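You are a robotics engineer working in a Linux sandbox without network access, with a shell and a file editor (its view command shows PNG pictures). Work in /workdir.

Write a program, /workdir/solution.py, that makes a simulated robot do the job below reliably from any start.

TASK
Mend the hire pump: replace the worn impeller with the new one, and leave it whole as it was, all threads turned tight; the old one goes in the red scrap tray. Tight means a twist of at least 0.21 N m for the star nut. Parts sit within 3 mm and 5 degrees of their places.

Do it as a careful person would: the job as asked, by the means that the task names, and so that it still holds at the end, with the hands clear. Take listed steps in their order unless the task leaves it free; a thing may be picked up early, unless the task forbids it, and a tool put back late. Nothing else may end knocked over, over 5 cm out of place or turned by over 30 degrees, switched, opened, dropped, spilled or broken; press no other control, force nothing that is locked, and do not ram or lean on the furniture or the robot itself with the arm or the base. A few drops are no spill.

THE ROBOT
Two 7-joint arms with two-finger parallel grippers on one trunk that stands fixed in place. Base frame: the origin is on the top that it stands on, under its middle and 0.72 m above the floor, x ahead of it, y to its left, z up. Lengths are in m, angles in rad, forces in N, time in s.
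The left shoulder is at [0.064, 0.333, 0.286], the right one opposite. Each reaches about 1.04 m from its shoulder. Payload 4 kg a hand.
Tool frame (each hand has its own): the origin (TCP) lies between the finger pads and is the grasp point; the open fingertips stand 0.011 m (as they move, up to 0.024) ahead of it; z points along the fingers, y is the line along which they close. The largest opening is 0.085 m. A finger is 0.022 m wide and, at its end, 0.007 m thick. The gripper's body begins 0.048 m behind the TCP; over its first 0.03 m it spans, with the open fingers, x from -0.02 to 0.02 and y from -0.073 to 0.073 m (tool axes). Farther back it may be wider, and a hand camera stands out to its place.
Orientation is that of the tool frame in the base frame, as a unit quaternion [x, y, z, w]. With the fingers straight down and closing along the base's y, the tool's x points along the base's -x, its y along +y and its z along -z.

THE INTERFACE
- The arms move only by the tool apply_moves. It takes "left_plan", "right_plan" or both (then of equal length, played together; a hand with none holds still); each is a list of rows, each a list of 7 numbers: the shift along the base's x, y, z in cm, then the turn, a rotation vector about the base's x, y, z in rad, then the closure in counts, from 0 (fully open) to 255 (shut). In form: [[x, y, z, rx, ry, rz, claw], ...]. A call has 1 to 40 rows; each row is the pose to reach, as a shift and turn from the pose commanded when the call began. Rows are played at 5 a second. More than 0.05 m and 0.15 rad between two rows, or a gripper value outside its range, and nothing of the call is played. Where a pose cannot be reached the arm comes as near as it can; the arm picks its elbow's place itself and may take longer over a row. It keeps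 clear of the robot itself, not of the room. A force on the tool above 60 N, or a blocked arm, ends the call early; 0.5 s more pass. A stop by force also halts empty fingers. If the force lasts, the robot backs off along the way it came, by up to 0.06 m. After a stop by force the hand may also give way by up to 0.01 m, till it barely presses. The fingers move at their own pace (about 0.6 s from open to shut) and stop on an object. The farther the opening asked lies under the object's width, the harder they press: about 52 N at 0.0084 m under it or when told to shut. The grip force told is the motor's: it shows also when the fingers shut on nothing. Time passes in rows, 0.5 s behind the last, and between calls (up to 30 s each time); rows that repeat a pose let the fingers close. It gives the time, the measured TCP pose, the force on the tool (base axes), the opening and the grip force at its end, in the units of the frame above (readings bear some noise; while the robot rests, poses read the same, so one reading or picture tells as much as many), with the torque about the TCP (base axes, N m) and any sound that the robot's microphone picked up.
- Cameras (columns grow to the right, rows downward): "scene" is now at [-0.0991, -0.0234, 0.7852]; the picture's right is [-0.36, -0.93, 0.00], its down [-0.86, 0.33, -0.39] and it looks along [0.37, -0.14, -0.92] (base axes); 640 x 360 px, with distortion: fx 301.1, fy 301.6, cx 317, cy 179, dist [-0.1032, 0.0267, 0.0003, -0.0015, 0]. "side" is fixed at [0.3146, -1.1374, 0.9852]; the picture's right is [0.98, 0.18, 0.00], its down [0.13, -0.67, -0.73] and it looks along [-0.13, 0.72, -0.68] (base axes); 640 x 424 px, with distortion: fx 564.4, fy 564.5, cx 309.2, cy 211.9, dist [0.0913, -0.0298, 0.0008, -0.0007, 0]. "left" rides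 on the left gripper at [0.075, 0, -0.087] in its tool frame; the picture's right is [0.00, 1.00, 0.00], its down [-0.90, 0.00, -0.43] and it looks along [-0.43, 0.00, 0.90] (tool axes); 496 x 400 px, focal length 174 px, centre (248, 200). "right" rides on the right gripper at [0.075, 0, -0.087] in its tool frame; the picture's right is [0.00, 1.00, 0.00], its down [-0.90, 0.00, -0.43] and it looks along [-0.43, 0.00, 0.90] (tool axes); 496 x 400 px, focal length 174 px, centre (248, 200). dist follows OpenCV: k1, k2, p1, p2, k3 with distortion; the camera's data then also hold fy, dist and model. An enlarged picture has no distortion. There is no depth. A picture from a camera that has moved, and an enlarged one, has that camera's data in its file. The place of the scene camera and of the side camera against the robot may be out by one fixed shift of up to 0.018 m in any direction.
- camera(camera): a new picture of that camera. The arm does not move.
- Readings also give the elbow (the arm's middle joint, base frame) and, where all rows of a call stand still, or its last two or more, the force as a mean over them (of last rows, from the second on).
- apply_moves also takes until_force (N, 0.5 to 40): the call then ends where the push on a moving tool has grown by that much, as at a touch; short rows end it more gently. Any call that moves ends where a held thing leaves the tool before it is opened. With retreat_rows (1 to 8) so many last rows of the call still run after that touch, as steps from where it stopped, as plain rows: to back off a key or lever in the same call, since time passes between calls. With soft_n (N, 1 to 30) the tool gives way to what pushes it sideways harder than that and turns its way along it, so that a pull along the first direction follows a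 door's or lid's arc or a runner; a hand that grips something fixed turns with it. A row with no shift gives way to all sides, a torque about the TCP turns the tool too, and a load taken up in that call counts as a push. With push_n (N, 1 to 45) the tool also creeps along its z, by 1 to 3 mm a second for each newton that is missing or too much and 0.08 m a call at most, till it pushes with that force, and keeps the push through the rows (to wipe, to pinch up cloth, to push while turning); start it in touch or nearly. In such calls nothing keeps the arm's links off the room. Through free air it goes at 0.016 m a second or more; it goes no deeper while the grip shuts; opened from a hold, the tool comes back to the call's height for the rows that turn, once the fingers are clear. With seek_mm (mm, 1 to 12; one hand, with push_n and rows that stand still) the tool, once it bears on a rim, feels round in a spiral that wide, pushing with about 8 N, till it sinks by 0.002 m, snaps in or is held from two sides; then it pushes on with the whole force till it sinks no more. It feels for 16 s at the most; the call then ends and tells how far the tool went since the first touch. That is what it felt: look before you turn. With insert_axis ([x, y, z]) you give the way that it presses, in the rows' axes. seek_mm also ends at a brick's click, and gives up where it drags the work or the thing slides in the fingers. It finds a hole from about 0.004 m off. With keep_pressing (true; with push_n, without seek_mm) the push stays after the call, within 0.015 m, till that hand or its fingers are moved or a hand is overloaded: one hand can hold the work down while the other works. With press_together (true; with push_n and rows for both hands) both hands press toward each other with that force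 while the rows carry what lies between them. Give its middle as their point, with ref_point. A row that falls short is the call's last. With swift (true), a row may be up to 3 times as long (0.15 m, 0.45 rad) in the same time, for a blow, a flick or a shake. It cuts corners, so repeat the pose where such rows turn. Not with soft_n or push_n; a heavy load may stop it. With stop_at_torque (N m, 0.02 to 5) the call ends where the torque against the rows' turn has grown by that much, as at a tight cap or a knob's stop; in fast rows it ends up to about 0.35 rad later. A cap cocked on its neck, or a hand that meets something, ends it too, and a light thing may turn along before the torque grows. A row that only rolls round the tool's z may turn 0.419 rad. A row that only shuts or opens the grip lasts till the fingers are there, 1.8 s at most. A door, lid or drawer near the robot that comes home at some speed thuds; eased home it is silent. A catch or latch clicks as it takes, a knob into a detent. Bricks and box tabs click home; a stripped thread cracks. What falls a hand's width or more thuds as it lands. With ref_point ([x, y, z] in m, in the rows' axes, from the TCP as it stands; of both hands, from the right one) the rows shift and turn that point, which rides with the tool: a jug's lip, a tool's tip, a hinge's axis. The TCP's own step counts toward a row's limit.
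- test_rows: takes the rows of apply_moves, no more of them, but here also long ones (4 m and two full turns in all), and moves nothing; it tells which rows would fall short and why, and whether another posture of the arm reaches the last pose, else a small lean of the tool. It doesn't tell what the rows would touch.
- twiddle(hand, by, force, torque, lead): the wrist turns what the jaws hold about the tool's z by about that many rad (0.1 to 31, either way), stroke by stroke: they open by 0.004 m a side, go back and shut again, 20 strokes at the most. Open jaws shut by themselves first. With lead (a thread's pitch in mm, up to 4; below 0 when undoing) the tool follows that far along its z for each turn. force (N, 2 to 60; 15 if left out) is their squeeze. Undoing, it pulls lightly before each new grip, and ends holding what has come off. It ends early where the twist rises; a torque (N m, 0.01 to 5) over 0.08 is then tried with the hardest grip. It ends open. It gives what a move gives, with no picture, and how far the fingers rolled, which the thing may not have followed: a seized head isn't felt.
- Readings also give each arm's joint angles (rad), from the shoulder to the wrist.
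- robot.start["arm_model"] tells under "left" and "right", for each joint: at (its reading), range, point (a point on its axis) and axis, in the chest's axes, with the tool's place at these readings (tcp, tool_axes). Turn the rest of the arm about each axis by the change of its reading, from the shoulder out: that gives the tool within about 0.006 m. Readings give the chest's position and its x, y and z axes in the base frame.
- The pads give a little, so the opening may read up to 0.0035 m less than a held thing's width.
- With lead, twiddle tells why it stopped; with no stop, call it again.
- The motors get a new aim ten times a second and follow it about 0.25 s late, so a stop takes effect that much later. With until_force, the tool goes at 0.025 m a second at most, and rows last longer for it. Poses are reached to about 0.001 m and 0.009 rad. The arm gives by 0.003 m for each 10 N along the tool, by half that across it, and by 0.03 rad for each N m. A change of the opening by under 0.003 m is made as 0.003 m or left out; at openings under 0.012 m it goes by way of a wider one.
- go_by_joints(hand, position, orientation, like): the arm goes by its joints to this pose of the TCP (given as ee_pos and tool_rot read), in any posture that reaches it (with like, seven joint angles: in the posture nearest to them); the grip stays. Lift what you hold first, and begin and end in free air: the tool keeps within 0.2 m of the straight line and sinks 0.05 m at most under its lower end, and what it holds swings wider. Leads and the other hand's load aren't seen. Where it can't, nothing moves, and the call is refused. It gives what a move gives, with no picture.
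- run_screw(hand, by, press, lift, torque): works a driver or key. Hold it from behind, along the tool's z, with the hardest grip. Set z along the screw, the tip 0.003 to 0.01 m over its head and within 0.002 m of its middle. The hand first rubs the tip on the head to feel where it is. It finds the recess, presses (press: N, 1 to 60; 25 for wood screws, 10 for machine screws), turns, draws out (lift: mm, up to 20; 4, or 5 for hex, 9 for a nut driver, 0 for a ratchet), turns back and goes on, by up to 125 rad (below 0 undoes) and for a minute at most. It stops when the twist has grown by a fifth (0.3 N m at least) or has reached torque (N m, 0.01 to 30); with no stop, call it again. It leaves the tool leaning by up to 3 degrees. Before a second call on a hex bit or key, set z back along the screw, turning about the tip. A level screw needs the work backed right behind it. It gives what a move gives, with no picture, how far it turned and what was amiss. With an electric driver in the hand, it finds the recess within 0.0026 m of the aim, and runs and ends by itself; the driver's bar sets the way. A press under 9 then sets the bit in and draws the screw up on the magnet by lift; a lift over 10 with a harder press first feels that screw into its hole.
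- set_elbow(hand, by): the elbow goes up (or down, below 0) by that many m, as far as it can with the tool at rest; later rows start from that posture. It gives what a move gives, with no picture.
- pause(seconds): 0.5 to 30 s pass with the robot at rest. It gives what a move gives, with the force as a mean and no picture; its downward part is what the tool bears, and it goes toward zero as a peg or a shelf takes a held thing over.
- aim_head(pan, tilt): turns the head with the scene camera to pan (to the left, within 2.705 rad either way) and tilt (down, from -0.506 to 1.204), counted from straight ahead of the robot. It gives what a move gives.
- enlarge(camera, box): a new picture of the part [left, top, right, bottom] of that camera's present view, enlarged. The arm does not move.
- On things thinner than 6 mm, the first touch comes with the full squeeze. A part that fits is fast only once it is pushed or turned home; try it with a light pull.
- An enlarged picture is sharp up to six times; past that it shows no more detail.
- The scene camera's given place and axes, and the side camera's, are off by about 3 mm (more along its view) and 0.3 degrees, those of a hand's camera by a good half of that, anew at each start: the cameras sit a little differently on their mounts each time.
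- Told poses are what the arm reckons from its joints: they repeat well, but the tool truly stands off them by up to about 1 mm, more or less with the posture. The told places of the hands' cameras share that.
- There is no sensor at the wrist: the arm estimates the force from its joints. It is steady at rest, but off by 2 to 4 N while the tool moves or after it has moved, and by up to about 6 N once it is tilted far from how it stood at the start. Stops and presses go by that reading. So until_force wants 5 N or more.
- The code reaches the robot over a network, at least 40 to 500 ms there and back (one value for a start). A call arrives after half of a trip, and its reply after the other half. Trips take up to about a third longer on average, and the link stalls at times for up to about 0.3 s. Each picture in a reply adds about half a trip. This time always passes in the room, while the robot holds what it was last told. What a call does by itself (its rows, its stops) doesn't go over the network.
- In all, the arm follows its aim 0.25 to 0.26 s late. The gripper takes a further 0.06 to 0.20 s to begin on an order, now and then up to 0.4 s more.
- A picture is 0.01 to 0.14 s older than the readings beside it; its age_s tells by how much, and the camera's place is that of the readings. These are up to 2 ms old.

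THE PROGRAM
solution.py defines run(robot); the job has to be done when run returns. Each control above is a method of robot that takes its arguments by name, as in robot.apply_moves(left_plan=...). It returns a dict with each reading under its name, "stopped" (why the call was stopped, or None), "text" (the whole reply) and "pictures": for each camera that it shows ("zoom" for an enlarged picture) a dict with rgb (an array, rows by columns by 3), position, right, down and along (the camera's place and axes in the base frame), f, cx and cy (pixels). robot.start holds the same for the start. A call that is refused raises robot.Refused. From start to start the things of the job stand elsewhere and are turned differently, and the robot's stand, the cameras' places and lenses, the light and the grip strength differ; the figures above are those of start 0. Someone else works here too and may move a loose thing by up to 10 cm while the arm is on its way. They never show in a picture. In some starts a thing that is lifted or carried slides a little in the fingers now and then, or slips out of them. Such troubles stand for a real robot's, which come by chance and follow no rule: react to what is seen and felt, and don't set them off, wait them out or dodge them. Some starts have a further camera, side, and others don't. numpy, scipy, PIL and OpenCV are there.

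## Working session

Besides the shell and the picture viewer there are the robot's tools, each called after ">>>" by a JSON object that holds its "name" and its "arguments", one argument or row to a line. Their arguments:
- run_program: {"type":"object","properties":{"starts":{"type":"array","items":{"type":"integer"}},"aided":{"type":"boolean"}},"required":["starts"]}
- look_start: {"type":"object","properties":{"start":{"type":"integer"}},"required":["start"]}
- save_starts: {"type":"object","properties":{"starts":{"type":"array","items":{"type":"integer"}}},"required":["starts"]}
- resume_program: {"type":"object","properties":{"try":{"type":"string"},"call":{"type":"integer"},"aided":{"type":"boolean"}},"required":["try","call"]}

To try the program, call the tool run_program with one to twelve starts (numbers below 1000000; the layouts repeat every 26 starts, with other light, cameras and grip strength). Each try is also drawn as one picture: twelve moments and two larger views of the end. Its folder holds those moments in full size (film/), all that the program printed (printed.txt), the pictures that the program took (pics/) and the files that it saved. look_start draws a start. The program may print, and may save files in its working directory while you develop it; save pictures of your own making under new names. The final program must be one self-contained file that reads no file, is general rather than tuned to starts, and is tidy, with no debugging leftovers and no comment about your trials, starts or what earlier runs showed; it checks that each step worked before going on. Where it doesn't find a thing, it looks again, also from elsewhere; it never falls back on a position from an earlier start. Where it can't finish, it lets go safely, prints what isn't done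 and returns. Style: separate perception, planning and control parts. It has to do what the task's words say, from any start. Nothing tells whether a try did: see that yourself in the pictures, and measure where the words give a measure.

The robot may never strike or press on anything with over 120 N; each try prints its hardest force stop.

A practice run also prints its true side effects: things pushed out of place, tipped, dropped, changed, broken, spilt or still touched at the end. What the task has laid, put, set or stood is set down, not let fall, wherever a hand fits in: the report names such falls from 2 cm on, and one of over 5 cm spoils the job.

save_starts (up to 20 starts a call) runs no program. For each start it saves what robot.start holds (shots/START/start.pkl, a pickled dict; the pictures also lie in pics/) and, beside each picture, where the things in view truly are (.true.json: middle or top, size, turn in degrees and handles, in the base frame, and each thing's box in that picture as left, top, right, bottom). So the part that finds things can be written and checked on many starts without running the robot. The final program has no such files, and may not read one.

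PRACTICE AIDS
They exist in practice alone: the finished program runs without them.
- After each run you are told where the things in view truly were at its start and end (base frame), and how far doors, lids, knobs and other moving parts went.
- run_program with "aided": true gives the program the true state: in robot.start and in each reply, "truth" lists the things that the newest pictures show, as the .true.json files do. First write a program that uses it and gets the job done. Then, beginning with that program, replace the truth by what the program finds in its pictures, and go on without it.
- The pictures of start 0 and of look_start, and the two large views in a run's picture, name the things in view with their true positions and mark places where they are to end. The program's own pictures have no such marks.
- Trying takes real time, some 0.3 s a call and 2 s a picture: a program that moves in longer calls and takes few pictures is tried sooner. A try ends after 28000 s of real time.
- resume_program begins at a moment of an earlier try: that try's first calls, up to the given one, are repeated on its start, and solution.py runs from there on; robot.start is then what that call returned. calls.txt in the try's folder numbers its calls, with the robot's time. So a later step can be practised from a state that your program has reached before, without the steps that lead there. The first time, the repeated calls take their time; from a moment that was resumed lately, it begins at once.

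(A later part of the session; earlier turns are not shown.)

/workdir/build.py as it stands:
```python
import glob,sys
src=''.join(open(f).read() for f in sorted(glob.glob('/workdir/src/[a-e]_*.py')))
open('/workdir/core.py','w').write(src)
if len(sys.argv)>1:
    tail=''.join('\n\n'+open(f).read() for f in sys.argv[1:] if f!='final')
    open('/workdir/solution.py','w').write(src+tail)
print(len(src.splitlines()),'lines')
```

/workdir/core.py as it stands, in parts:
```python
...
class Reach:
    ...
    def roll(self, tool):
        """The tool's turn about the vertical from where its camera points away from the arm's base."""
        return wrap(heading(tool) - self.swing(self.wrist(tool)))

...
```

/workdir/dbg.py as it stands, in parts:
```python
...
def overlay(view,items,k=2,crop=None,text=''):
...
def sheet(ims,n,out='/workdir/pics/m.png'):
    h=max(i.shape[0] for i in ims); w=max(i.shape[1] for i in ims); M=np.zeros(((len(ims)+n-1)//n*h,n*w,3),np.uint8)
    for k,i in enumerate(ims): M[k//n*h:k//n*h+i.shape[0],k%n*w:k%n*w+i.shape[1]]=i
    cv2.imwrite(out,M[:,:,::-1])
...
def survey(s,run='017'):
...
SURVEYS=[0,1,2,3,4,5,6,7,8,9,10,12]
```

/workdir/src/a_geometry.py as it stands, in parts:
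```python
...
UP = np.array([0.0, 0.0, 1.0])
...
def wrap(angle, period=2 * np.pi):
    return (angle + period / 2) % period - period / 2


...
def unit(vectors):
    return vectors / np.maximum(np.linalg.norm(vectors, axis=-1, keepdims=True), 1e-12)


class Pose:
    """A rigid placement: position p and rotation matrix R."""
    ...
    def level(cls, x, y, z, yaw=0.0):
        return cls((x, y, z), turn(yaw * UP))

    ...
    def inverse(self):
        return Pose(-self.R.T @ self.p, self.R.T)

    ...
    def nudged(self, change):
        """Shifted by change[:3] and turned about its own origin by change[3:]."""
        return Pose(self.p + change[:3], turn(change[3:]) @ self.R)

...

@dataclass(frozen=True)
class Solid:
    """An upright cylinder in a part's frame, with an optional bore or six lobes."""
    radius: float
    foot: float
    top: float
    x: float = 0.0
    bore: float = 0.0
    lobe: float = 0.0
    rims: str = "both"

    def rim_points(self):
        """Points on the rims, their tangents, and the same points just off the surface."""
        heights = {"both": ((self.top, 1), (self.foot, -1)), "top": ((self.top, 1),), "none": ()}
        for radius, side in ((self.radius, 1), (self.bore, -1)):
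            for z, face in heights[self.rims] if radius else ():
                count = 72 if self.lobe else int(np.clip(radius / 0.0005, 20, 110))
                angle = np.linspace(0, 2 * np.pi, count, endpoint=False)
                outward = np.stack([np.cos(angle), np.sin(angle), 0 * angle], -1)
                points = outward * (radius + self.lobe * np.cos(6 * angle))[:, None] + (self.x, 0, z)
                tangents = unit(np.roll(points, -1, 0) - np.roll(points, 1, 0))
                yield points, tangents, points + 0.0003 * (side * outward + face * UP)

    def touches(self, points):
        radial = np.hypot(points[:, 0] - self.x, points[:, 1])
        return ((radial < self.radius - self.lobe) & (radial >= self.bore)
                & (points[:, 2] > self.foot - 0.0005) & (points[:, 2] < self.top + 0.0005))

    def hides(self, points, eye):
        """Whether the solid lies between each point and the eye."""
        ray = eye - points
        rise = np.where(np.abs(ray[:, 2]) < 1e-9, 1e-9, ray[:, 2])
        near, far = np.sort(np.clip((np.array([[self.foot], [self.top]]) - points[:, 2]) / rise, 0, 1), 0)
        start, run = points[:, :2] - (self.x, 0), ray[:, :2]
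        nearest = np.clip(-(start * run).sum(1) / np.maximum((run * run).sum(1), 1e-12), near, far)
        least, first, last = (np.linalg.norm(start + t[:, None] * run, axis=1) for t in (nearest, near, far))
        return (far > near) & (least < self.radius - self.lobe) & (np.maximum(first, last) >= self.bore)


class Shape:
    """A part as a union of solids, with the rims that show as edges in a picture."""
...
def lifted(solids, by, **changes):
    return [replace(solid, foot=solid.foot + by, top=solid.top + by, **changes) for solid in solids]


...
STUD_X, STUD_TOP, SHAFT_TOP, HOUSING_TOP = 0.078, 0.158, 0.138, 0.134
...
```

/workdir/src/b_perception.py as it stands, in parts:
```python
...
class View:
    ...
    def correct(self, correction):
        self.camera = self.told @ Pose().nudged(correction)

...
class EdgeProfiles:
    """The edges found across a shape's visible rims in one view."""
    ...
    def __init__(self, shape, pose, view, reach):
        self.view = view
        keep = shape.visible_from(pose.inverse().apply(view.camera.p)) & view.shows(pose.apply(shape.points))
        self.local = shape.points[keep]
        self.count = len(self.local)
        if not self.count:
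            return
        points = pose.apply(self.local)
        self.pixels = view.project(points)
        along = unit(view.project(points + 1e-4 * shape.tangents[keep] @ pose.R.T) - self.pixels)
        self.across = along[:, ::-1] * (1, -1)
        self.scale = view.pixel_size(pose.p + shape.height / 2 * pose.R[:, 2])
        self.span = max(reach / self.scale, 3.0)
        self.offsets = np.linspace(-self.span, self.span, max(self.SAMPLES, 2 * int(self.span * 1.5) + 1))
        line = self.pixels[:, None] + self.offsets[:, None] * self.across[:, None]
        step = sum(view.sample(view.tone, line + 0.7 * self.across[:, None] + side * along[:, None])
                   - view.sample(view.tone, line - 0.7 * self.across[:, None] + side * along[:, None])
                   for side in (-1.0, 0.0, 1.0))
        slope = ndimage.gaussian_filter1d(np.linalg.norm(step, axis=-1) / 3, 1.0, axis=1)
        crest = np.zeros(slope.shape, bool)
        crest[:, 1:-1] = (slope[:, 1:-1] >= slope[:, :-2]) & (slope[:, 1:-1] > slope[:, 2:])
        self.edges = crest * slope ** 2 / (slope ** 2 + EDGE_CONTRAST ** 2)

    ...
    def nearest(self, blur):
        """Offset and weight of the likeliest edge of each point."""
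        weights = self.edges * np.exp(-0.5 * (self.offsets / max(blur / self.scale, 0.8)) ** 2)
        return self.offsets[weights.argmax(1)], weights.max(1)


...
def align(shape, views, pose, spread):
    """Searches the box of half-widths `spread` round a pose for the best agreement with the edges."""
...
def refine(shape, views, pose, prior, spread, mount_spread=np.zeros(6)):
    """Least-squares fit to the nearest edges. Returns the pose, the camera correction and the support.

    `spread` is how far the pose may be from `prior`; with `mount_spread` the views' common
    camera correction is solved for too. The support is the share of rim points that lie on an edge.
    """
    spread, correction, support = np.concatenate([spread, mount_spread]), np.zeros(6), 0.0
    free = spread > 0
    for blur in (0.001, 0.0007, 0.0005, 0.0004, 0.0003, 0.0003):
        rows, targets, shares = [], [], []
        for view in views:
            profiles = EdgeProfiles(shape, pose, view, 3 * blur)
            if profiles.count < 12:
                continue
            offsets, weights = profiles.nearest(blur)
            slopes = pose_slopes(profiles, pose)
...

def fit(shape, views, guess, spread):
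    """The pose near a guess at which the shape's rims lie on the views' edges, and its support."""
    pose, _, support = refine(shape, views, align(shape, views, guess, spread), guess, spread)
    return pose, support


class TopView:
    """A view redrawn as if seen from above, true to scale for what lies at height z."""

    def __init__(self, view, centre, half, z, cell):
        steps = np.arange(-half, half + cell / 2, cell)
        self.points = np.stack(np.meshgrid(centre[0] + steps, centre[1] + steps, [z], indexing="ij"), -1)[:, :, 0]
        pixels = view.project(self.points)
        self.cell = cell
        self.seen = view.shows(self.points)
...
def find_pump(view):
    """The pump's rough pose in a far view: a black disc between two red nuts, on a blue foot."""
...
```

View /workdir/pics/m.png

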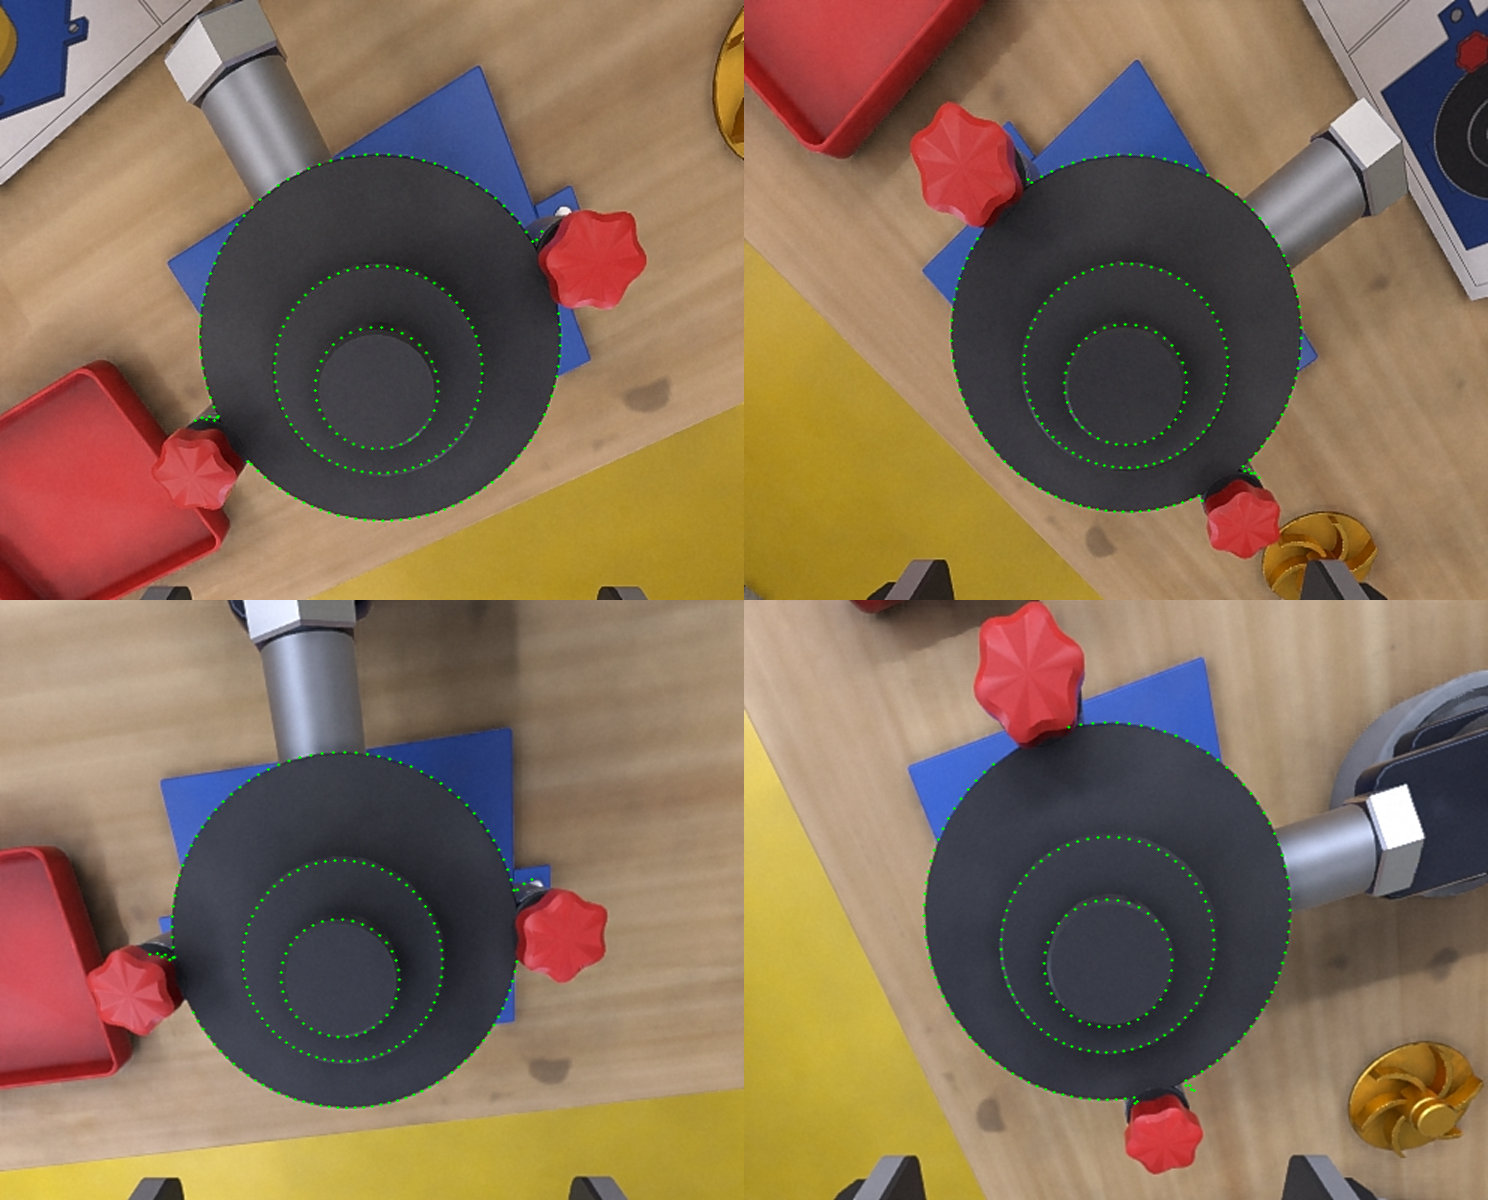

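```bash
cd /workdir; python3 - <<'E'
import re
s=open('src/a_geometry.py').read()
s=s.replace('''    lobe: float = 0.0
''','''    lobe: float = 0.0
    phase: float = 0.0
''').replace("np.cos(6 * angle))","np.cos(6 * (angle - self.phase)))")
open('src/a_geometry.py','w').write(s)
s=open('src/b_perception.py').read()
s=s.replace('''    spread, correction, support = np.concatenate([spread, mount_spread]), np.zeros(6), 0.0
''','''    spread, correction, support = np.concatenate([spread, mount_spread]), views[0].correction, 0.0
''').replace('''        self.camera = self.told @ Pose().nudged(correction)''','''        self.correction, self.camera = correction, self.told @ Pose().nudged(correction)''')
open('src/b_perception.py','w').write(s)
E
python3 build.py; cat > t3.py <<'E'
from dbg import *
import sys
P0=dict(R=.068,re=.014,rc=.035,zc=.030,rk=.019,zk=.048,zt=.004,nr=.015,nl=.0014,nz0=.010,nz1=.021,tr=.013,tl=.0012,br=.008,sx=.078)
def nutsolids(P): return [Solid(P['br'],0,P['nz0']),Solid(P['nr'],P['nz0'],P['nz1'],lobe=P['nl']),Solid(P['tr'],P['nz1'],.024,lobe=P['tl'],rims='top')]
def shape(P,phases=None):
    S=lifted([Solid(P['R'],0,P['zt']),Solid(P['rc'],P['zt'],P['zc'],rims='top'),Solid(P['rk'],P['zc'],P['zk'],rims='top')],.139)
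    if phases is not None:
        S+=[Solid(P['re'],.139,.143,x) for x in(-P['sx'],P['sx'])]
        for x,ph in zip((-P['sx'],P['sx']),phases): S+=lifted(nutsolids(P),.143,x=x,phase=ph)
    return Shape(*S)
MS=np.array([.0015]*3+[.0025]*3)
def calib(Z,g,P):
    sh=shape(P)
    ps_=[fit(sh,[v],g,[.02,.02,.004,0,0,0])[0] for v in Z]
    A=np.vstack([np.hstack([np.eye(3)[:,:2],-v.told.R]) for v in Z]+[np.hstack([np.zeros((3,2)),0.2*np.eye(3)])])
    x=np.linalg.lstsq(A,np.concatenate([p.p for p in ps_]+[np.zeros(3)]),rcond=None)[0]
    for v in Z: v.correct(np.array([*x[2:],0,0,0]))
    g=Pose.level(x[0],x[1],0,g.yaw); N=Shape(*nutsolids(P))
    nuts=[fit(N,Z,g@Pose((x,0,.143)),[.007,.007,0,0,0,.55])[0] for x in(-STUD_X,STUD_X)]
    d=nuts[1].p-nuts[0].p; g=Pose.level(*g.p,np.arctan2(d[1],d[0])); ph=[n.yaw-g.yaw for n in nuts]
    p,c,sup=refine(shape(P,ph),Z,g,g,np.array([.01,.01,0,0,0,.1]),MS)
    return p,c,sup,ph
if __name__=='__main__':
  ims=[]; data=[]
  for s in SURVEYS:
    st,V,T=survey(s); Z=[v for v in V if v.kind=='zoom']; t=T['strainer']
    p,c,sup,ph=calib(Z,find_pump(V[0]),P0); sh=shape(P0,ph)
    single=[refine(sh,[v],p,p,np.array([.01,.01,.01,0,0,.1]))[0] for v in Z]
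    W=[v for v in V if v.kind=='left' and not v.first][-5:-1]
    for v in W: v.correct(c)
    wide=[refine(sh,[v],p,p,np.array([.01,.01,0,0,0,.1]))[0] for v in W]
    print(s,'err',np.round((p.p[:2]-t['centre'][:2])*1000,2),round(np.degrees(wrap(p.yaw-np.radians(t['yaw']),np.pi)),2),'corr',np.round(c*1000,2),round(sup,2),'resid',np.round(np.abs([q.p-p.p for q in single]).max(0)*1000,2),np.round(np.degrees(wrap(np.array(ph),np.pi/3))),'wide',np.round(np.mean([(q.p-p.p)@v.told.R for q,v in zip(wide,W)],0)*1000,2))
    data.append((Z,p,ph))
    if s in(3,12): ims+=[overlay(v,[(sh,p)],k=1.5) for v in Z[:2]]
  sheet(ims,2)
  # dims by Gauss-Newton on edge offsets, one at a time
  P=dict(P0)
  def total(P):
    tot=0
    for Z,p,ph in data:
        sh=shape(P,ph)
        for v in Z:
            e=EdgeProfiles(sh,p,v,.0015); tot+=e.nearest(.0003)[1].mean()
    return tot/len(data)/4
  for it in range(3):
    for k in P:
        xs=np.arange(-4,5)*(.0003 if k[0]!='z' and k[:2]!='nz' else .0007)/(1+it)
        if k in('nl','tl'): xs/=2
        ys=[total({**P,k:P[k]+x}) for x in xs]; P[k]+=xs[np.argmax(ys)]
    print({k:round(v*1000,2) for k,v in P.items()},total(P))
    for i,(Z,p,ph) in enumerate(data): data[i]=(Z,refine(shape(P,ph),Z,p,p,np.array([.01,.01,0,0,0,.1]),MS)[0],ph)
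E
time python3 t3.py
```

```text
568 lines
0 err [-0.43 -0.22] -1.06 corr [-0.09  0.25 -2.63 -4.24  0.96  0.55] 0.43 resid [0.21 0.12 0.32] [-11.  13.] wide [ 0.04 -0.08 -0.04]
1 err [-0.04 -0.65] 0.63 corr [ 1.81  2.03 -1.37 -2.27 -0.23 -0.31] 0.41 resid [0.09 0.11 0.04] [-16.   4.] wide [ 0.03 -0.16 -0.07]
2 err [ 0.24 -0.36] 0.34 corr [ 0.66  2.86  2.31 -0.86 -1.66 -0.63] 0.46 resid [0.1  0.14 0.19] [-29. -11.] wide [ 0.04 -0.02 -0.01]
3 err [-0.56  0.85] 0.11 corr [ 0.1  -1.33 -0.59 -0.88 -1.23 -0.62] 0.48 resid [0.05 0.05 0.1 ] [30.  7.] wide [-0.06 -0.14 -0.07]
4 err [0.12 0.23] 0.01 corr [ 0.21  1.9  -1.96 -2.99  2.7   1.15] 0.4 resid [0.09 0.19 0.75] [-29.   4.] wide [ 0.01 -0.12 -0.06]
5 err [0.01 0.23] 0.18 corr [ 0.58 -0.51 -3.33  0.66 -2.27 -0.99] 0.49 resid [0.11 0.15 0.28] [-26. -22.] wide [-0.03  0.02  0.01]
6 err [-0.13  0.18] 0.11 corr [-0.08  0.01 -0.65 -2.98 -2.05 -0.94] 0.44 resid [0.13 0.08 0.24] [16.  8.] wide [-0.08 -0.11 -0.05]
7 err [-0.97 -0.05] 0.07 corr [-1.56  2.04 -0.55 -2.72 -0.14  0.26] 0.51 resid [0.05 0.11 0.13] [-30. -21.] wide [0.02 0.   0.  ]
8 err [-0.27  0.3 ] 0.1 corr [ 1.05 -0.37  1.3  -1.23 -2.1  -1.12] 0.44 resid [0.07 0.16 0.3 ] [ 3. -2.] wide [ 0.02 -0.11 -0.05]
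9 err [-0.05 -0.01] 0.49 corr [-0.82 -0.13 -1.48 -1.98 -0.75 -0.34] 0.48 resid [0.18 0.06 0.28] [-13. -30.] wide [ 0.01 -0.1  -0.05]
10 err [ 1.48 -0.14] -0.2 corr [-0.23 -0.42 -2.62 -4.6  -1.04 -0.52] 0.45 resid [0.1  0.16 0.17] [  6. -30.] wide [-0.01 -0.05 -0.02]
12 err [-0.75  0.77] 0.19 corr [-2.25  0.31 -2.1  -0.87  1.31  1.3 ] 0.44 resid [0.17 0.11 0.33] [-17.  11.] wide [-0.04 -0.08 -0.04]
{'R': np.float64(68.0), 're': np.float64(14.0), 'rc': np.float64(35.0), 'zc': np.float64(30.0), 'rk': np.float64(17.8), 'zk': np.float64(48.7), 'zt': np.float64(4.0), 'nr': np.float64(14.1), 'nl': np.float64(0.8), 'nz0': np.float64(10.7), 'nz1': np.float64(23.8), 'tr': np.float64(11.8), 'tl': np.float64(0.6), 'br': np.float64(6.8), 'sx': np.float64(77.7)} 0.5427179868222617
{'R': np.float64(68.0), 're': np.float64(13.85), 'rc': np.float64(35.0), 'zc': np.float64(30.0), 'rk': np.float64(17.8), 'zk': np.float64(48.7), 'zt': np.float64(4.0), 'nr': np.float64(14.4), 'nl': np.float64(0.8), 'nz0': np.float64(12.1), 'nz1': np.float64(23.8), 'tr': np.float64(11.2), 'tl': np.float64(0.3), 'br': np.float64(6.2), 'sx': np.float64(77.85)} 0.5592764504157978
{'R': np.float64(68.0), 're': np.float64(13.95), 'rc': np.float64(34.9), 'zc': np.float64(30.47), 'rk': np.float64(17.8), 'zk': np.float64(48.7), 'zt': np.float64(4.0), 'nr': np.float64(14.5), 'nl': np.float64(1.0), 'nz0': np.float64(12.57), 'nz1': np.float64(23.8), 'tr': np.float64(10.8), 'tl': np.float64(0.1), 'br': np.float64(5.8), 'sx': np.float64(77.85)} 0.5677053965531241
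real	2m20.723s
user	2m30.978s
sys	0m0.286s
```

```bash
cd /workdir; cat > t4.py <<'E'
from t3 import *
ims=[]
for s in (3,8):
    st,V,T=survey(s); Z=[v for v in V if v.kind=='zoom']
    p,c,sup,ph=calib(Z,find_pump(V[0]),P0); N=Shape(*nutsolids(P0))
    for x in(-STUD_X,STUD_X):
        q=p@Pose.level(x,0,.143,np.pi/6)
        ims+=[overlay(v,[(N,q)],k=3.5,crop=380) for v in Z]
sheet(ims,4)
E
python3 t4.py
```

```text
(no output)
```

View /workdir/pics/m.png

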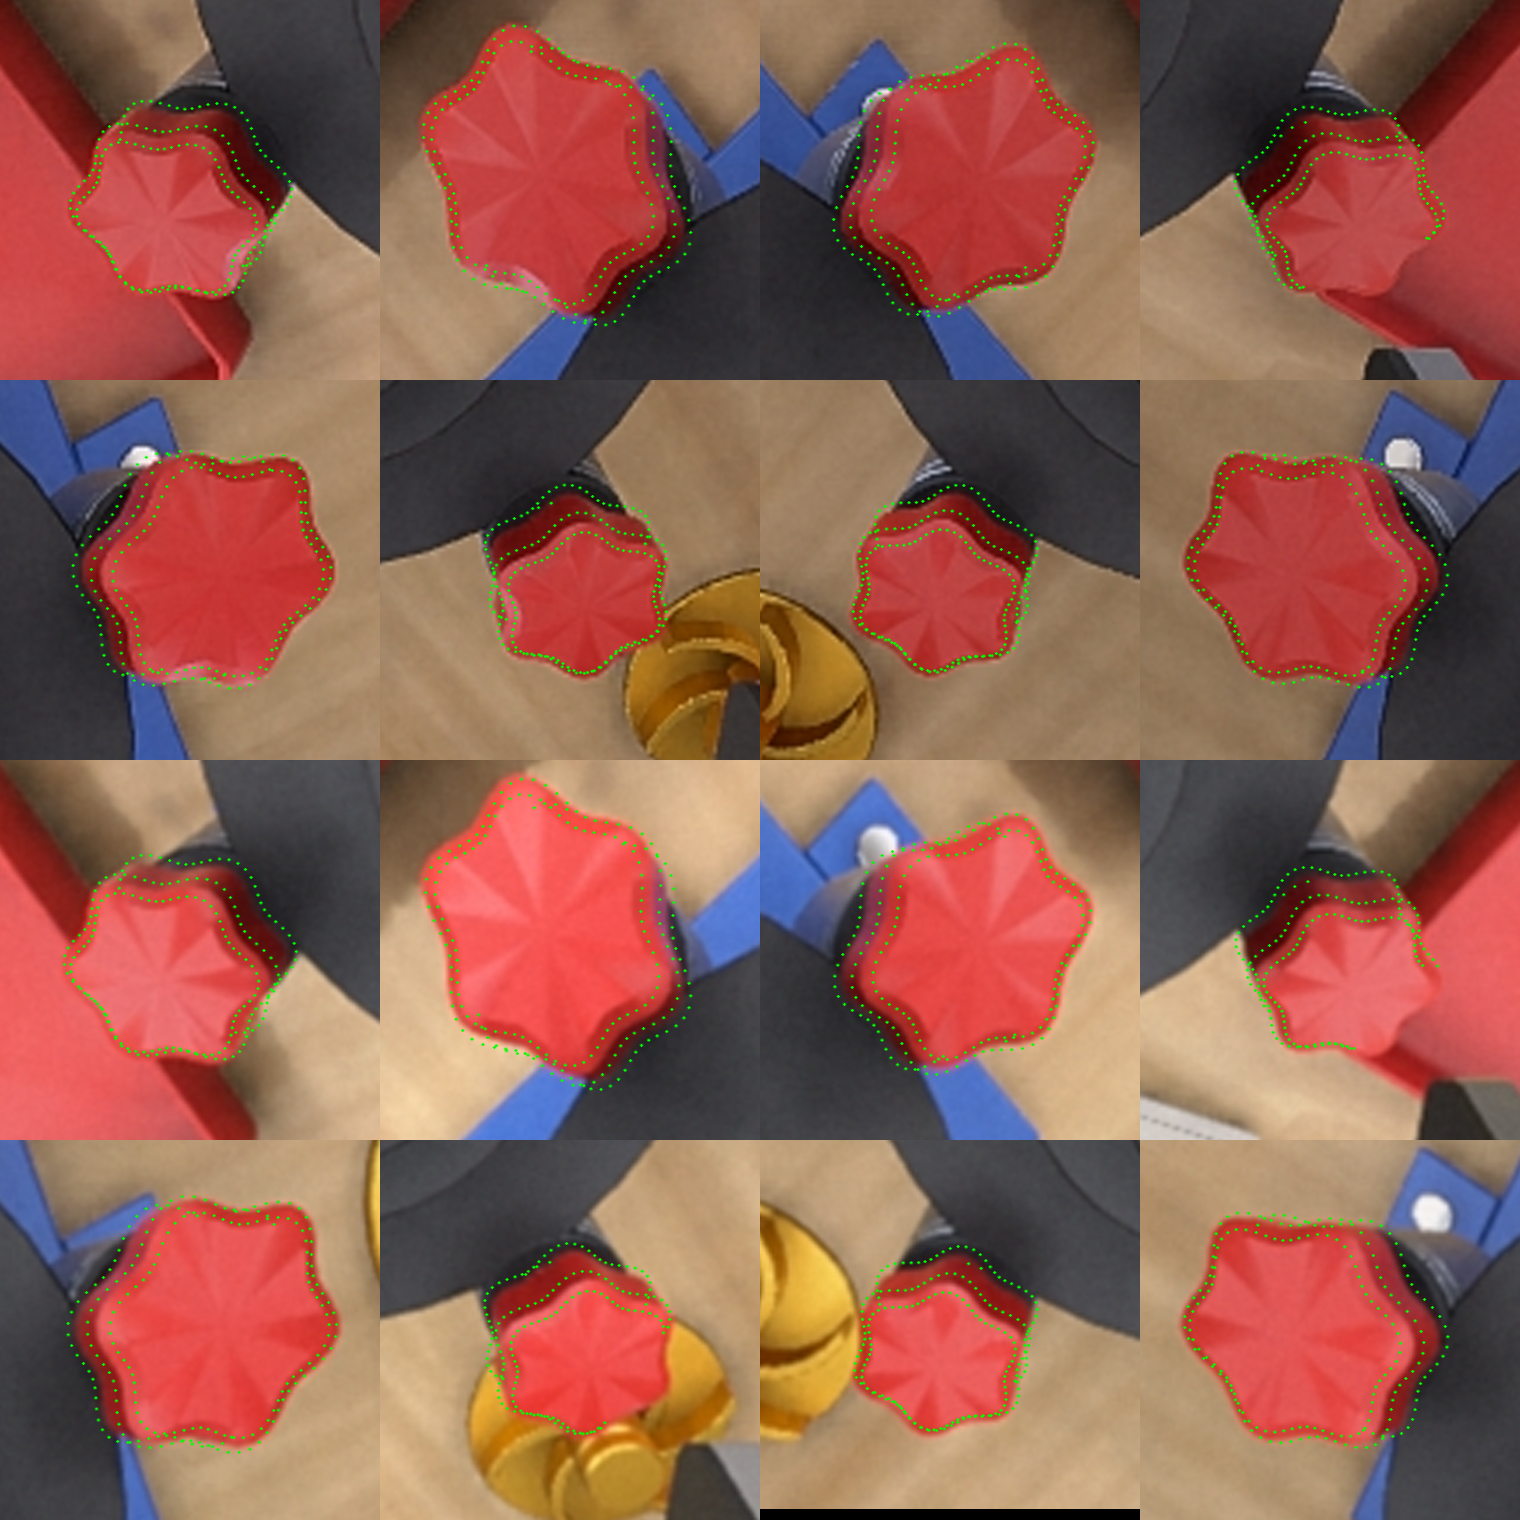

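```bash
cd /workdir; python3 - <<'E'
s=open('src/a_geometry.py').read()
a=s.index('@dataclass(frozen=True)\nclass Solid')
s=s[:a]+'''@dataclass(frozen=True)
class Solid:
    """An upright cylinder in a part's frame, with an optional bore or six lobes."""
    radius: float
    foot: float
    top: float
    x: float = 0.0
    bore: float = 0.0
    lobe: float = 0.0
    rims: str = "both"

    def rim_points(self):
        """Points on the rims, their tangents, and the same points just off the surface."""
        heights = {"both": ((self.top, 1), (self.foot, -1)), "top": ((self.top, 1),), "none": ()}
        for radius, side in ((self.radius, 1), (self.bore, -1)):
            for z, face in heights[self.rims] if radius else ():
                count = 90 if self.lobe else int(np.clip(radius / 0.0005, 20, 110))
                angle = np.linspace(0, 2 * np.pi, count, endpoint=False)
                outward = np.stack([np.cos(angle), np.sin(angle), 0 * angle], -1)
                points = outward * (radius + self.lobe * np.cos(6 * angle))[:, None] + (self.x, 0, z)
                tangents = unit(np.roll(points, -1, 0) - np.roll(points, 1, 0))
                yield points, tangents, points + 0.0002 * (side * outward + face * UP)

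    def covers(self, points):
        """Whether points lie within the solid's plan."""
        x, y = points[..., 0] - self.x, points[..., 1]
        radial = np.hypot(x, y)
        return (radial >= self.bore) & (radial < self.radius + (self.lobe and self.lobe * np.cos(6 * np.arctan2(y, x))))

    def touches(self, points):
        return self.covers(points) & (points[:, 2] > self.foot - 0.0005) & (points[:, 2] < self.top + 0.0005)

    def blocks(self, points, rays):
        """Whether the solid lies on each stretch from a point along its ray."""
        rise = np.where(np.abs(rays[:, 2]) < 1e-9, 1e-9, rays[:, 2])
        near, far = np.sort(np.clip((np.array([[self.foot], [self.top]]) - points[:, 2]) / rise, 0, 1), 0)
        nearest = -((points - (self.x, 0, 0)) * rays)[:, :2].sum(1) / np.maximum((rays[:, :2] ** 2).sum(1), 1e-12)
        stations = np.vstack([np.linspace(near, far, 7 if self.lobe else 3), np.clip(nearest, near, far)])
        return (far > near) & self.covers(points + stations[..., None] * rays).any(0)


class Shape:
    """A part as a union of solids, with the rims that show as edges in a picture.

    With a colour, given as weights of red, green and blue, only its outline in that colour counts.
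    """

    def __init__(self, *solids, colour=None):
        self.solids, self.colour = solids, colour
        rims = []
        for solid in solids:
            for points, tangents, probes in solid.rim_points():
                bare = sum(other.touches(probes) * (other is not solid) for other in solids) == 0
                rims.append((points[bare], tangents[bare], probes[bare]))
        self.points, self.tangents, self.probes = (np.concatenate(column) for column in zip(*rims))
        self.radius = max(abs(solid.x) + solid.radius + solid.lobe for solid in solids)
        self.height = max(solid.top for solid in solids)

    def visible_from(self, eye):
        ways = (1,) if self.colour is None else (1, -1)
        return ~np.any([solid.blocks(self.probes, way * (eye - self.probes)) for solid in self.solids for way in ways], 0)


def lifted(solids, by, **changes):
    return [replace(solid, foot=solid.foot + by, top=solid.top + by, **changes) for solid in solids]


# The pump's parts. Each frame has its origin under the part's middle and its x axis through the ears.
STUD_X, STUD_TOP, SHAFT_TOP, HOUSING_TOP = 0.078, 0.158, 0.138, 0.134
FLANGE_RADIUS = 0.068


def flange(foot, top, bore=0.0, ear=0.014, hole=0.0035, rims="both"):
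    ears = [Solid(ear, foot, top, x, bore=hole, rims=rims) for x in (-STUD_X, STUD_X)]
    return [Solid(FLANGE_RADIUS, foot, top, bore=bore, rims=rims)] + ears


STUDS = [Solid(0.003, HOUSING_TOP, STUD_TOP, x, rims="top") for x in (-STUD_X, STUD_X)]
HOUSING = Shape(*flange(0.11, HOUSING_TOP, bore=0.05, ear=0.013, hole=0.0, rims="top"), *STUDS)
BASKET = [Solid(0.035, 0.004, 0.030, rims="top"), Solid(0.018, 0.030, 0.048, rims="top")]
STRAINER_SHAPE = Shape(*flange(0, 0.004), *BASKET)
PUMP_LID = Shape(*lifted([Solid(FLANGE_RADIUS, 0, 0.004), *BASKET], 0.139))
WEAR_PLATE_SHAPE = Shape(*flange(0, 0.005, bore=0.017), Solid(0.024, 0.005, 0.023, bore=0.017, rims="top"))
IMPELLER_SHAPE = Shape(Solid(0.045, 0, 0.004), Solid(0.013, 0.004, 0.036, rims="top"))
NUT_SHAPE = Shape(Solid(0.008, 0, 0.012), Solid(0.015, 0.012, 0.022, lobe=0.0014), colour=(0.7, -0.7, 0.0))
'''
open('src/a_geometry.py','w').write(s)
s=open('src/b_perception.py').read()
s=s.replace('''        slope = ndimage.gaussian_filter1d(np.linalg.norm(step, axis=-1) / 3, 1.0, axis=1)
''','''        step = np.linalg.norm(step, axis=-1) if shape.colour is None else np.abs(step @ shape.colour)
        slope = ndimage.gaussian_filter1d(step / 3, 1.0, axis=1)
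''')
s+='''

MOUNT_SPREAD = np.array([0.0015, 0.0015, 0.002, 0.002, 0.002, 0.002])


def calibrate(views, rough):
    """From close views all round the whole pump: its pose, its nuts' poses and the camera's correction.

    Returns None if the views do not bear the pump out.
    """
    places = [fit(PUMP_LID, [view], rough, (0.025, 0.025, 0.005, 0, 0, 0))[0].p for view in views]
    system = [np.hstack([np.eye(3)[:, :2], -view.told.R]) for view in views] + [0.2 * np.eye(5)[2:]]
    solution = np.linalg.lstsq(np.vstack(system), np.concatenate(places + [np.zeros(3)]), rcond=None)[0]
    for view in views:
        view.correct(np.array([*solution[2:], 0, 0, 0]))
    pump = Pose.level(solution[0], solution[1], 0, rough.yaw)
    pump, correction, support = refine(PUMP_LID, views, pump, pump, (0.01, 0.01, 0, 0, 0, 0), MOUNT_SPREAD)
    nuts, supports = zip(*(fit(NUT_SHAPE, views, pump @ Pose((x, 0, 0.143)), (0.008, 0.008, 0, 0, 0, 0.55))
                           for x in (-STUD_X, STUD_X)))
    span = nuts[1].p - nuts[0].p
    if min(support, *supports) < 0.3 or abs(np.linalg.norm(span) - 2 * STUD_X) > 0.002:
        return None
    return Pose.level(*pump.p, np.arctan2(span[1], span[0])), list(nuts), correction
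'''
open('src/b_perception.py','w').write(s)
E
python3 build.py; cat > t4.py <<'E'
from dbg import *
from scipy.optimize import minimize
data=[]
for s in SURVEYS:
    st,V,T=survey(s); Z=[v for v in V if v.kind=='zoom']; t=T['strainer']
    r=calibrate(Z,find_pump(V[0]))
    if r is None: print(s,'fail'); continue
    p,nuts,c=r
    print(s,'err',np.round((p.p[:2]-t['centre'][:2])*1000,2),round(np.degrees(wrap(p.yaw-np.radians(t['yaw']),np.pi)),2),'corr',np.round(c*1000,2),[(np.round((p.inverse()@n).p[:2]*1000,2),round(np.degrees((n.yaw-p.yaw)%(np.pi/3)))) for n in nuts])
    data.append((Z,[Pose.level(*(p@Pose((x,0,.143))).p,p.yaw+np.pi/6) for x in(-STUD_X,STUD_X)]))
def mk(x): return Shape(Solid(0.008,0,x[2]),Solid(x[0],x[2],x[3],lobe=x[1]),colour=(.7,-.7,0))
def total(x):
    N=mk(x/1000); return -np.mean([EdgeProfiles(N,n,v,.0015).nearest(.0003)[1].mean() for Z,ns in data[::2] for v in Z for n in ns])
x0=np.array([15,1.4,12,22.]); print(total(x0))
r=minimize(total,x0,method='Nelder-Mead',options=dict(initial_simplex=np.vstack([x0,x0+np.diag([-.4,-.2,1,1])]),maxfev=150,xatol=.03,fatol=1e-4)); print(r.x,r.fun)
N=mk(r.x/1000)
sheet([overlay(v,[(N,n)],k=3,crop=330) for Z,ns in (data[3],data[8]) for n in ns for v in Z][:12],4)
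E
time python3 t4.py
```

```text
598 lines
0 err [-0.41 -0.21] 0.24 corr [-0.22 -0.21 -2.76 -6.31  1.55  0.91] [(array([-78.5 ,   0.18]), 30), (array([78.98,  0.18]), 23)]
1 fail
2 fail
3 err [-0.58  0.89] 0.08 corr [ 0.16 -1.82 -0.61 -2.9  -1.44 -0.71] [(array([-78.43,  -0.22]), 30), (array([78.32, -0.22]), 29)]
4 err [0.1  0.29] 0.04 corr [ 0.3   1.51 -2.13 -4.86  2.31  0.93] [(array([-78.54,  -0.17]), 30), (array([78.33, -0.17]), 28)]
5 fail
6 fail
7 err [-1.   -0.07] 0.16 corr [-1.68  1.37 -0.86 -5.98  0.32  0.66] [(array([-78.52,  -0.19]), 30), (array([78.27, -0.19]), 30)]
8 fail
9 fail
10 fail
12 fail
-0.46110784931339804
[14.4771  1.1093 11.8882 23.1974] -0.6159659306563092Traceback (most recent call last):
  File "/workdir/t4.py", line 17, in <module>
    sheet([overlay(v,[(N,n)],k=3,crop=330) for Z,ns in (data[3],data[8]) for n in ns for v in Z][:12],4)
                                                                ~~~~^^^
IndexError: list index out of range

real	0m12.001s
user	0m17.566s
sys	0m0.150s
```

View /workdir/pics/m.png

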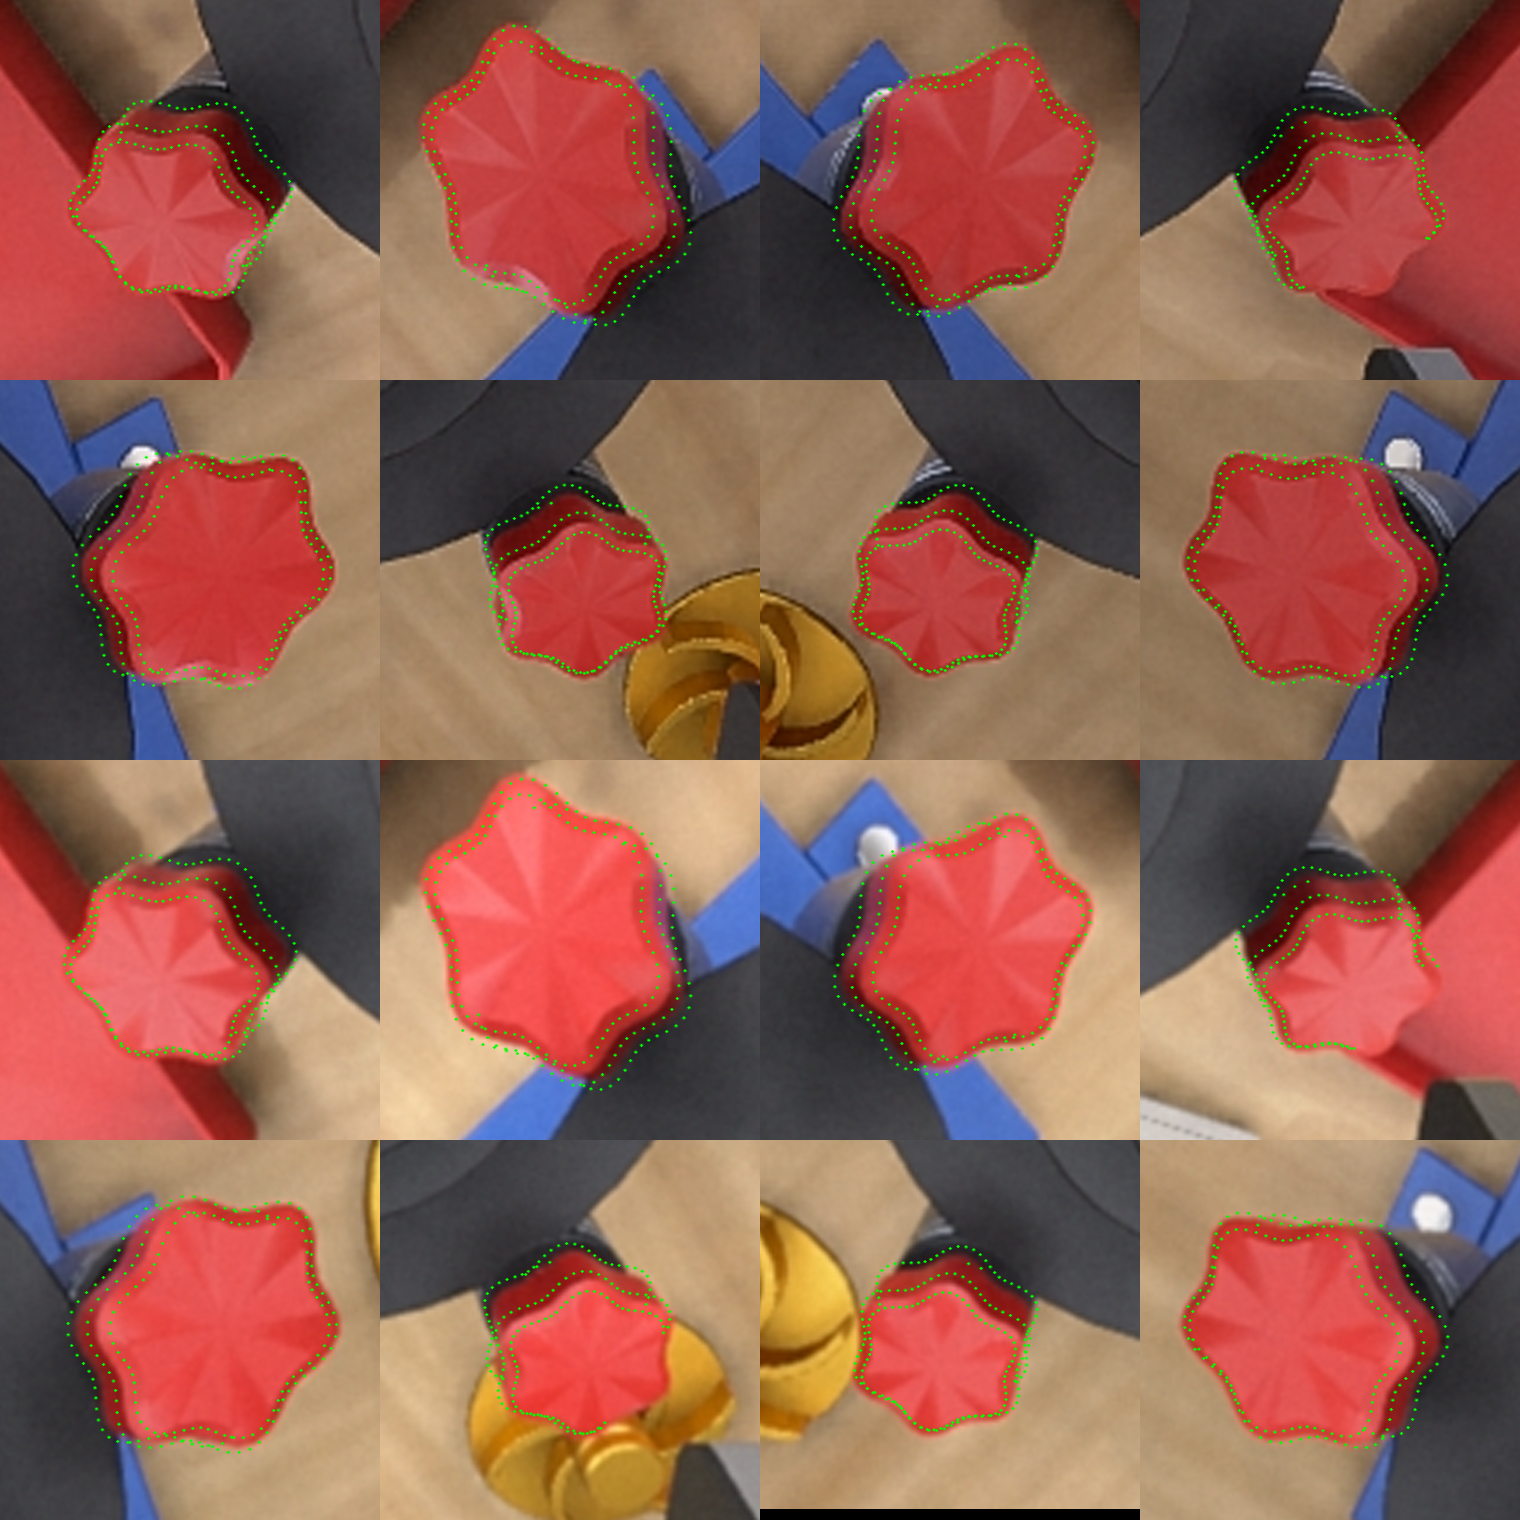

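```bash
cd /workdir; python3 - <<'E'
s=open('src/a_geometry.py').read()
s=s.replace("Solid(0.015, 0.012, 0.022, lobe=0.0014)","Solid(0.0145, 0.012, 0.0232, lobe=0.0011)")
open('src/a_geometry.py','w').write(s)
s=open('src/b_perception.py').read()
a=s.index('def fit(shape'); b=s.index('class TopView')
s=s[:a]+'''def agreement(shape, views, pose, blur):
    found = [profiles for profiles in (EdgeProfiles(shape, pose, view, 3 * blur) for view in views) if profiles.count]
    return np.mean([profiles.nearest(blur)[1].mean() for profiles in found]) if found else 0.0


def fit(shape, views, guess, shift, spin=0.0, tip=0.0):
    """The pose near a guess at which the shape's rims lie on the views' edges, and its support.

    It may be up to `shift` (x, y, z) away, spun about its axis by up to `spin` and tipped by up to `tip`.
    """
    spread = np.array([*shift, tip, tip, spin])
    pose = align(shape, views, guess, spread * (1, 1, 1, 1, 1, 0))
    if spin:
        angles = np.linspace(-spin, spin, 2 * int(spin * shape.radius / 0.0013) + 3)
        pose = max((pose @ Pose.level(0, 0, 0, angle) for angle in angles),
                   key=lambda trial: agreement(shape, views, trial, 0.0008))
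        pose = align(shape, views, pose, np.minimum(spread, [0.0015] * 3 + [0.0015 / shape.radius] * 3))
    pose, _, support = refine(shape, views, pose, guess, spread)
    return pose, support


'''+s[b:]
s=s.replace("(0.025, 0.025, 0.005, 0, 0, 0))","(0.025, 0.025, 0.005))").replace("(0.008, 0.008, 0, 0, 0, 0.55))","(0.008, 0.008, 0), np.pi / 6)")
open('src/b_perception.py','w').write(s)
E
python3 build.py; time python3 t4.py
```

```text
613 lines
0 err [-0.41 -0.21] 0.17 corr [-0.22 -0.21 -2.76 -6.31  1.55  0.91] [(array([-78.23,  -0.09]), 30), (array([78.  , -0.09]), 30)]
1 err [-0.04 -0.66] -0.2 corr [ 1.95  1.49 -1.42 -4.58 -0.88 -0.53] [(array([-78.27,   0.02]), 30), (array([77.95,  0.02]), 30)]
2 fail
3 fail
4 fail
5 err [-0.   0.3] 0.06 corr [ 0.59 -0.98 -3.68 -1.79 -2.37 -0.89] [(array([-78.22,  -0.09]), 30), (array([78.06, -0.09]), 30)]
6 err [-0.13  0.17] 0.19 corr [ 0.21 -0.74 -0.71 -6.1  -3.2  -1.51] [(array([-78.27,   0.01]), 30), (array([78.01,  0.01]), 30)]
7 err [-1.   -0.07] 0.08 corr [-1.68  1.37 -0.86 -5.98  0.32  0.66] [(array([-78.3 ,  -0.16]), 30), (array([78.03, -0.16]), 30)]
8 err [-0.28  0.27] 0.15 corr [ 0.98 -0.52  1.31 -1.66 -1.85 -0.85] [(array([-78.35,  -0.01]), 30), (array([77.98, -0.01]), 30)]
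9 err [-0.04 -0.08] 0.3 corr [-0.82 -0.76 -1.69 -4.95 -0.75 -0.49] [(array([-78.06,   0.08]), 30), (array([78.18,  0.08]), 30)]
10 err [ 1.46 -0.16] 0.06 corr [-0.22 -1.01 -2.72 -7.25 -0.91 -0.47] [(array([-78.03,  -0.  ]), 30), (array([78.26, -0.  ]), 30)]
12 fail
-0.5048490773190868
[14.5072  1.1236 11.8014 23.2656] -0.6824169230155683Traceback (most recent call last):
  File "/workdir/t4.py", line 17, in <module>
    sheet([overlay(v,[(N,n)],k=3,crop=330) for Z,ns in (data[3],data[8]) for n in ns for v in Z][:12],4)
                                                                ~~~~^^^
IndexError: list index out of range

real	0m18.074s
user	0m26.040s
sys	0m0.208s
```

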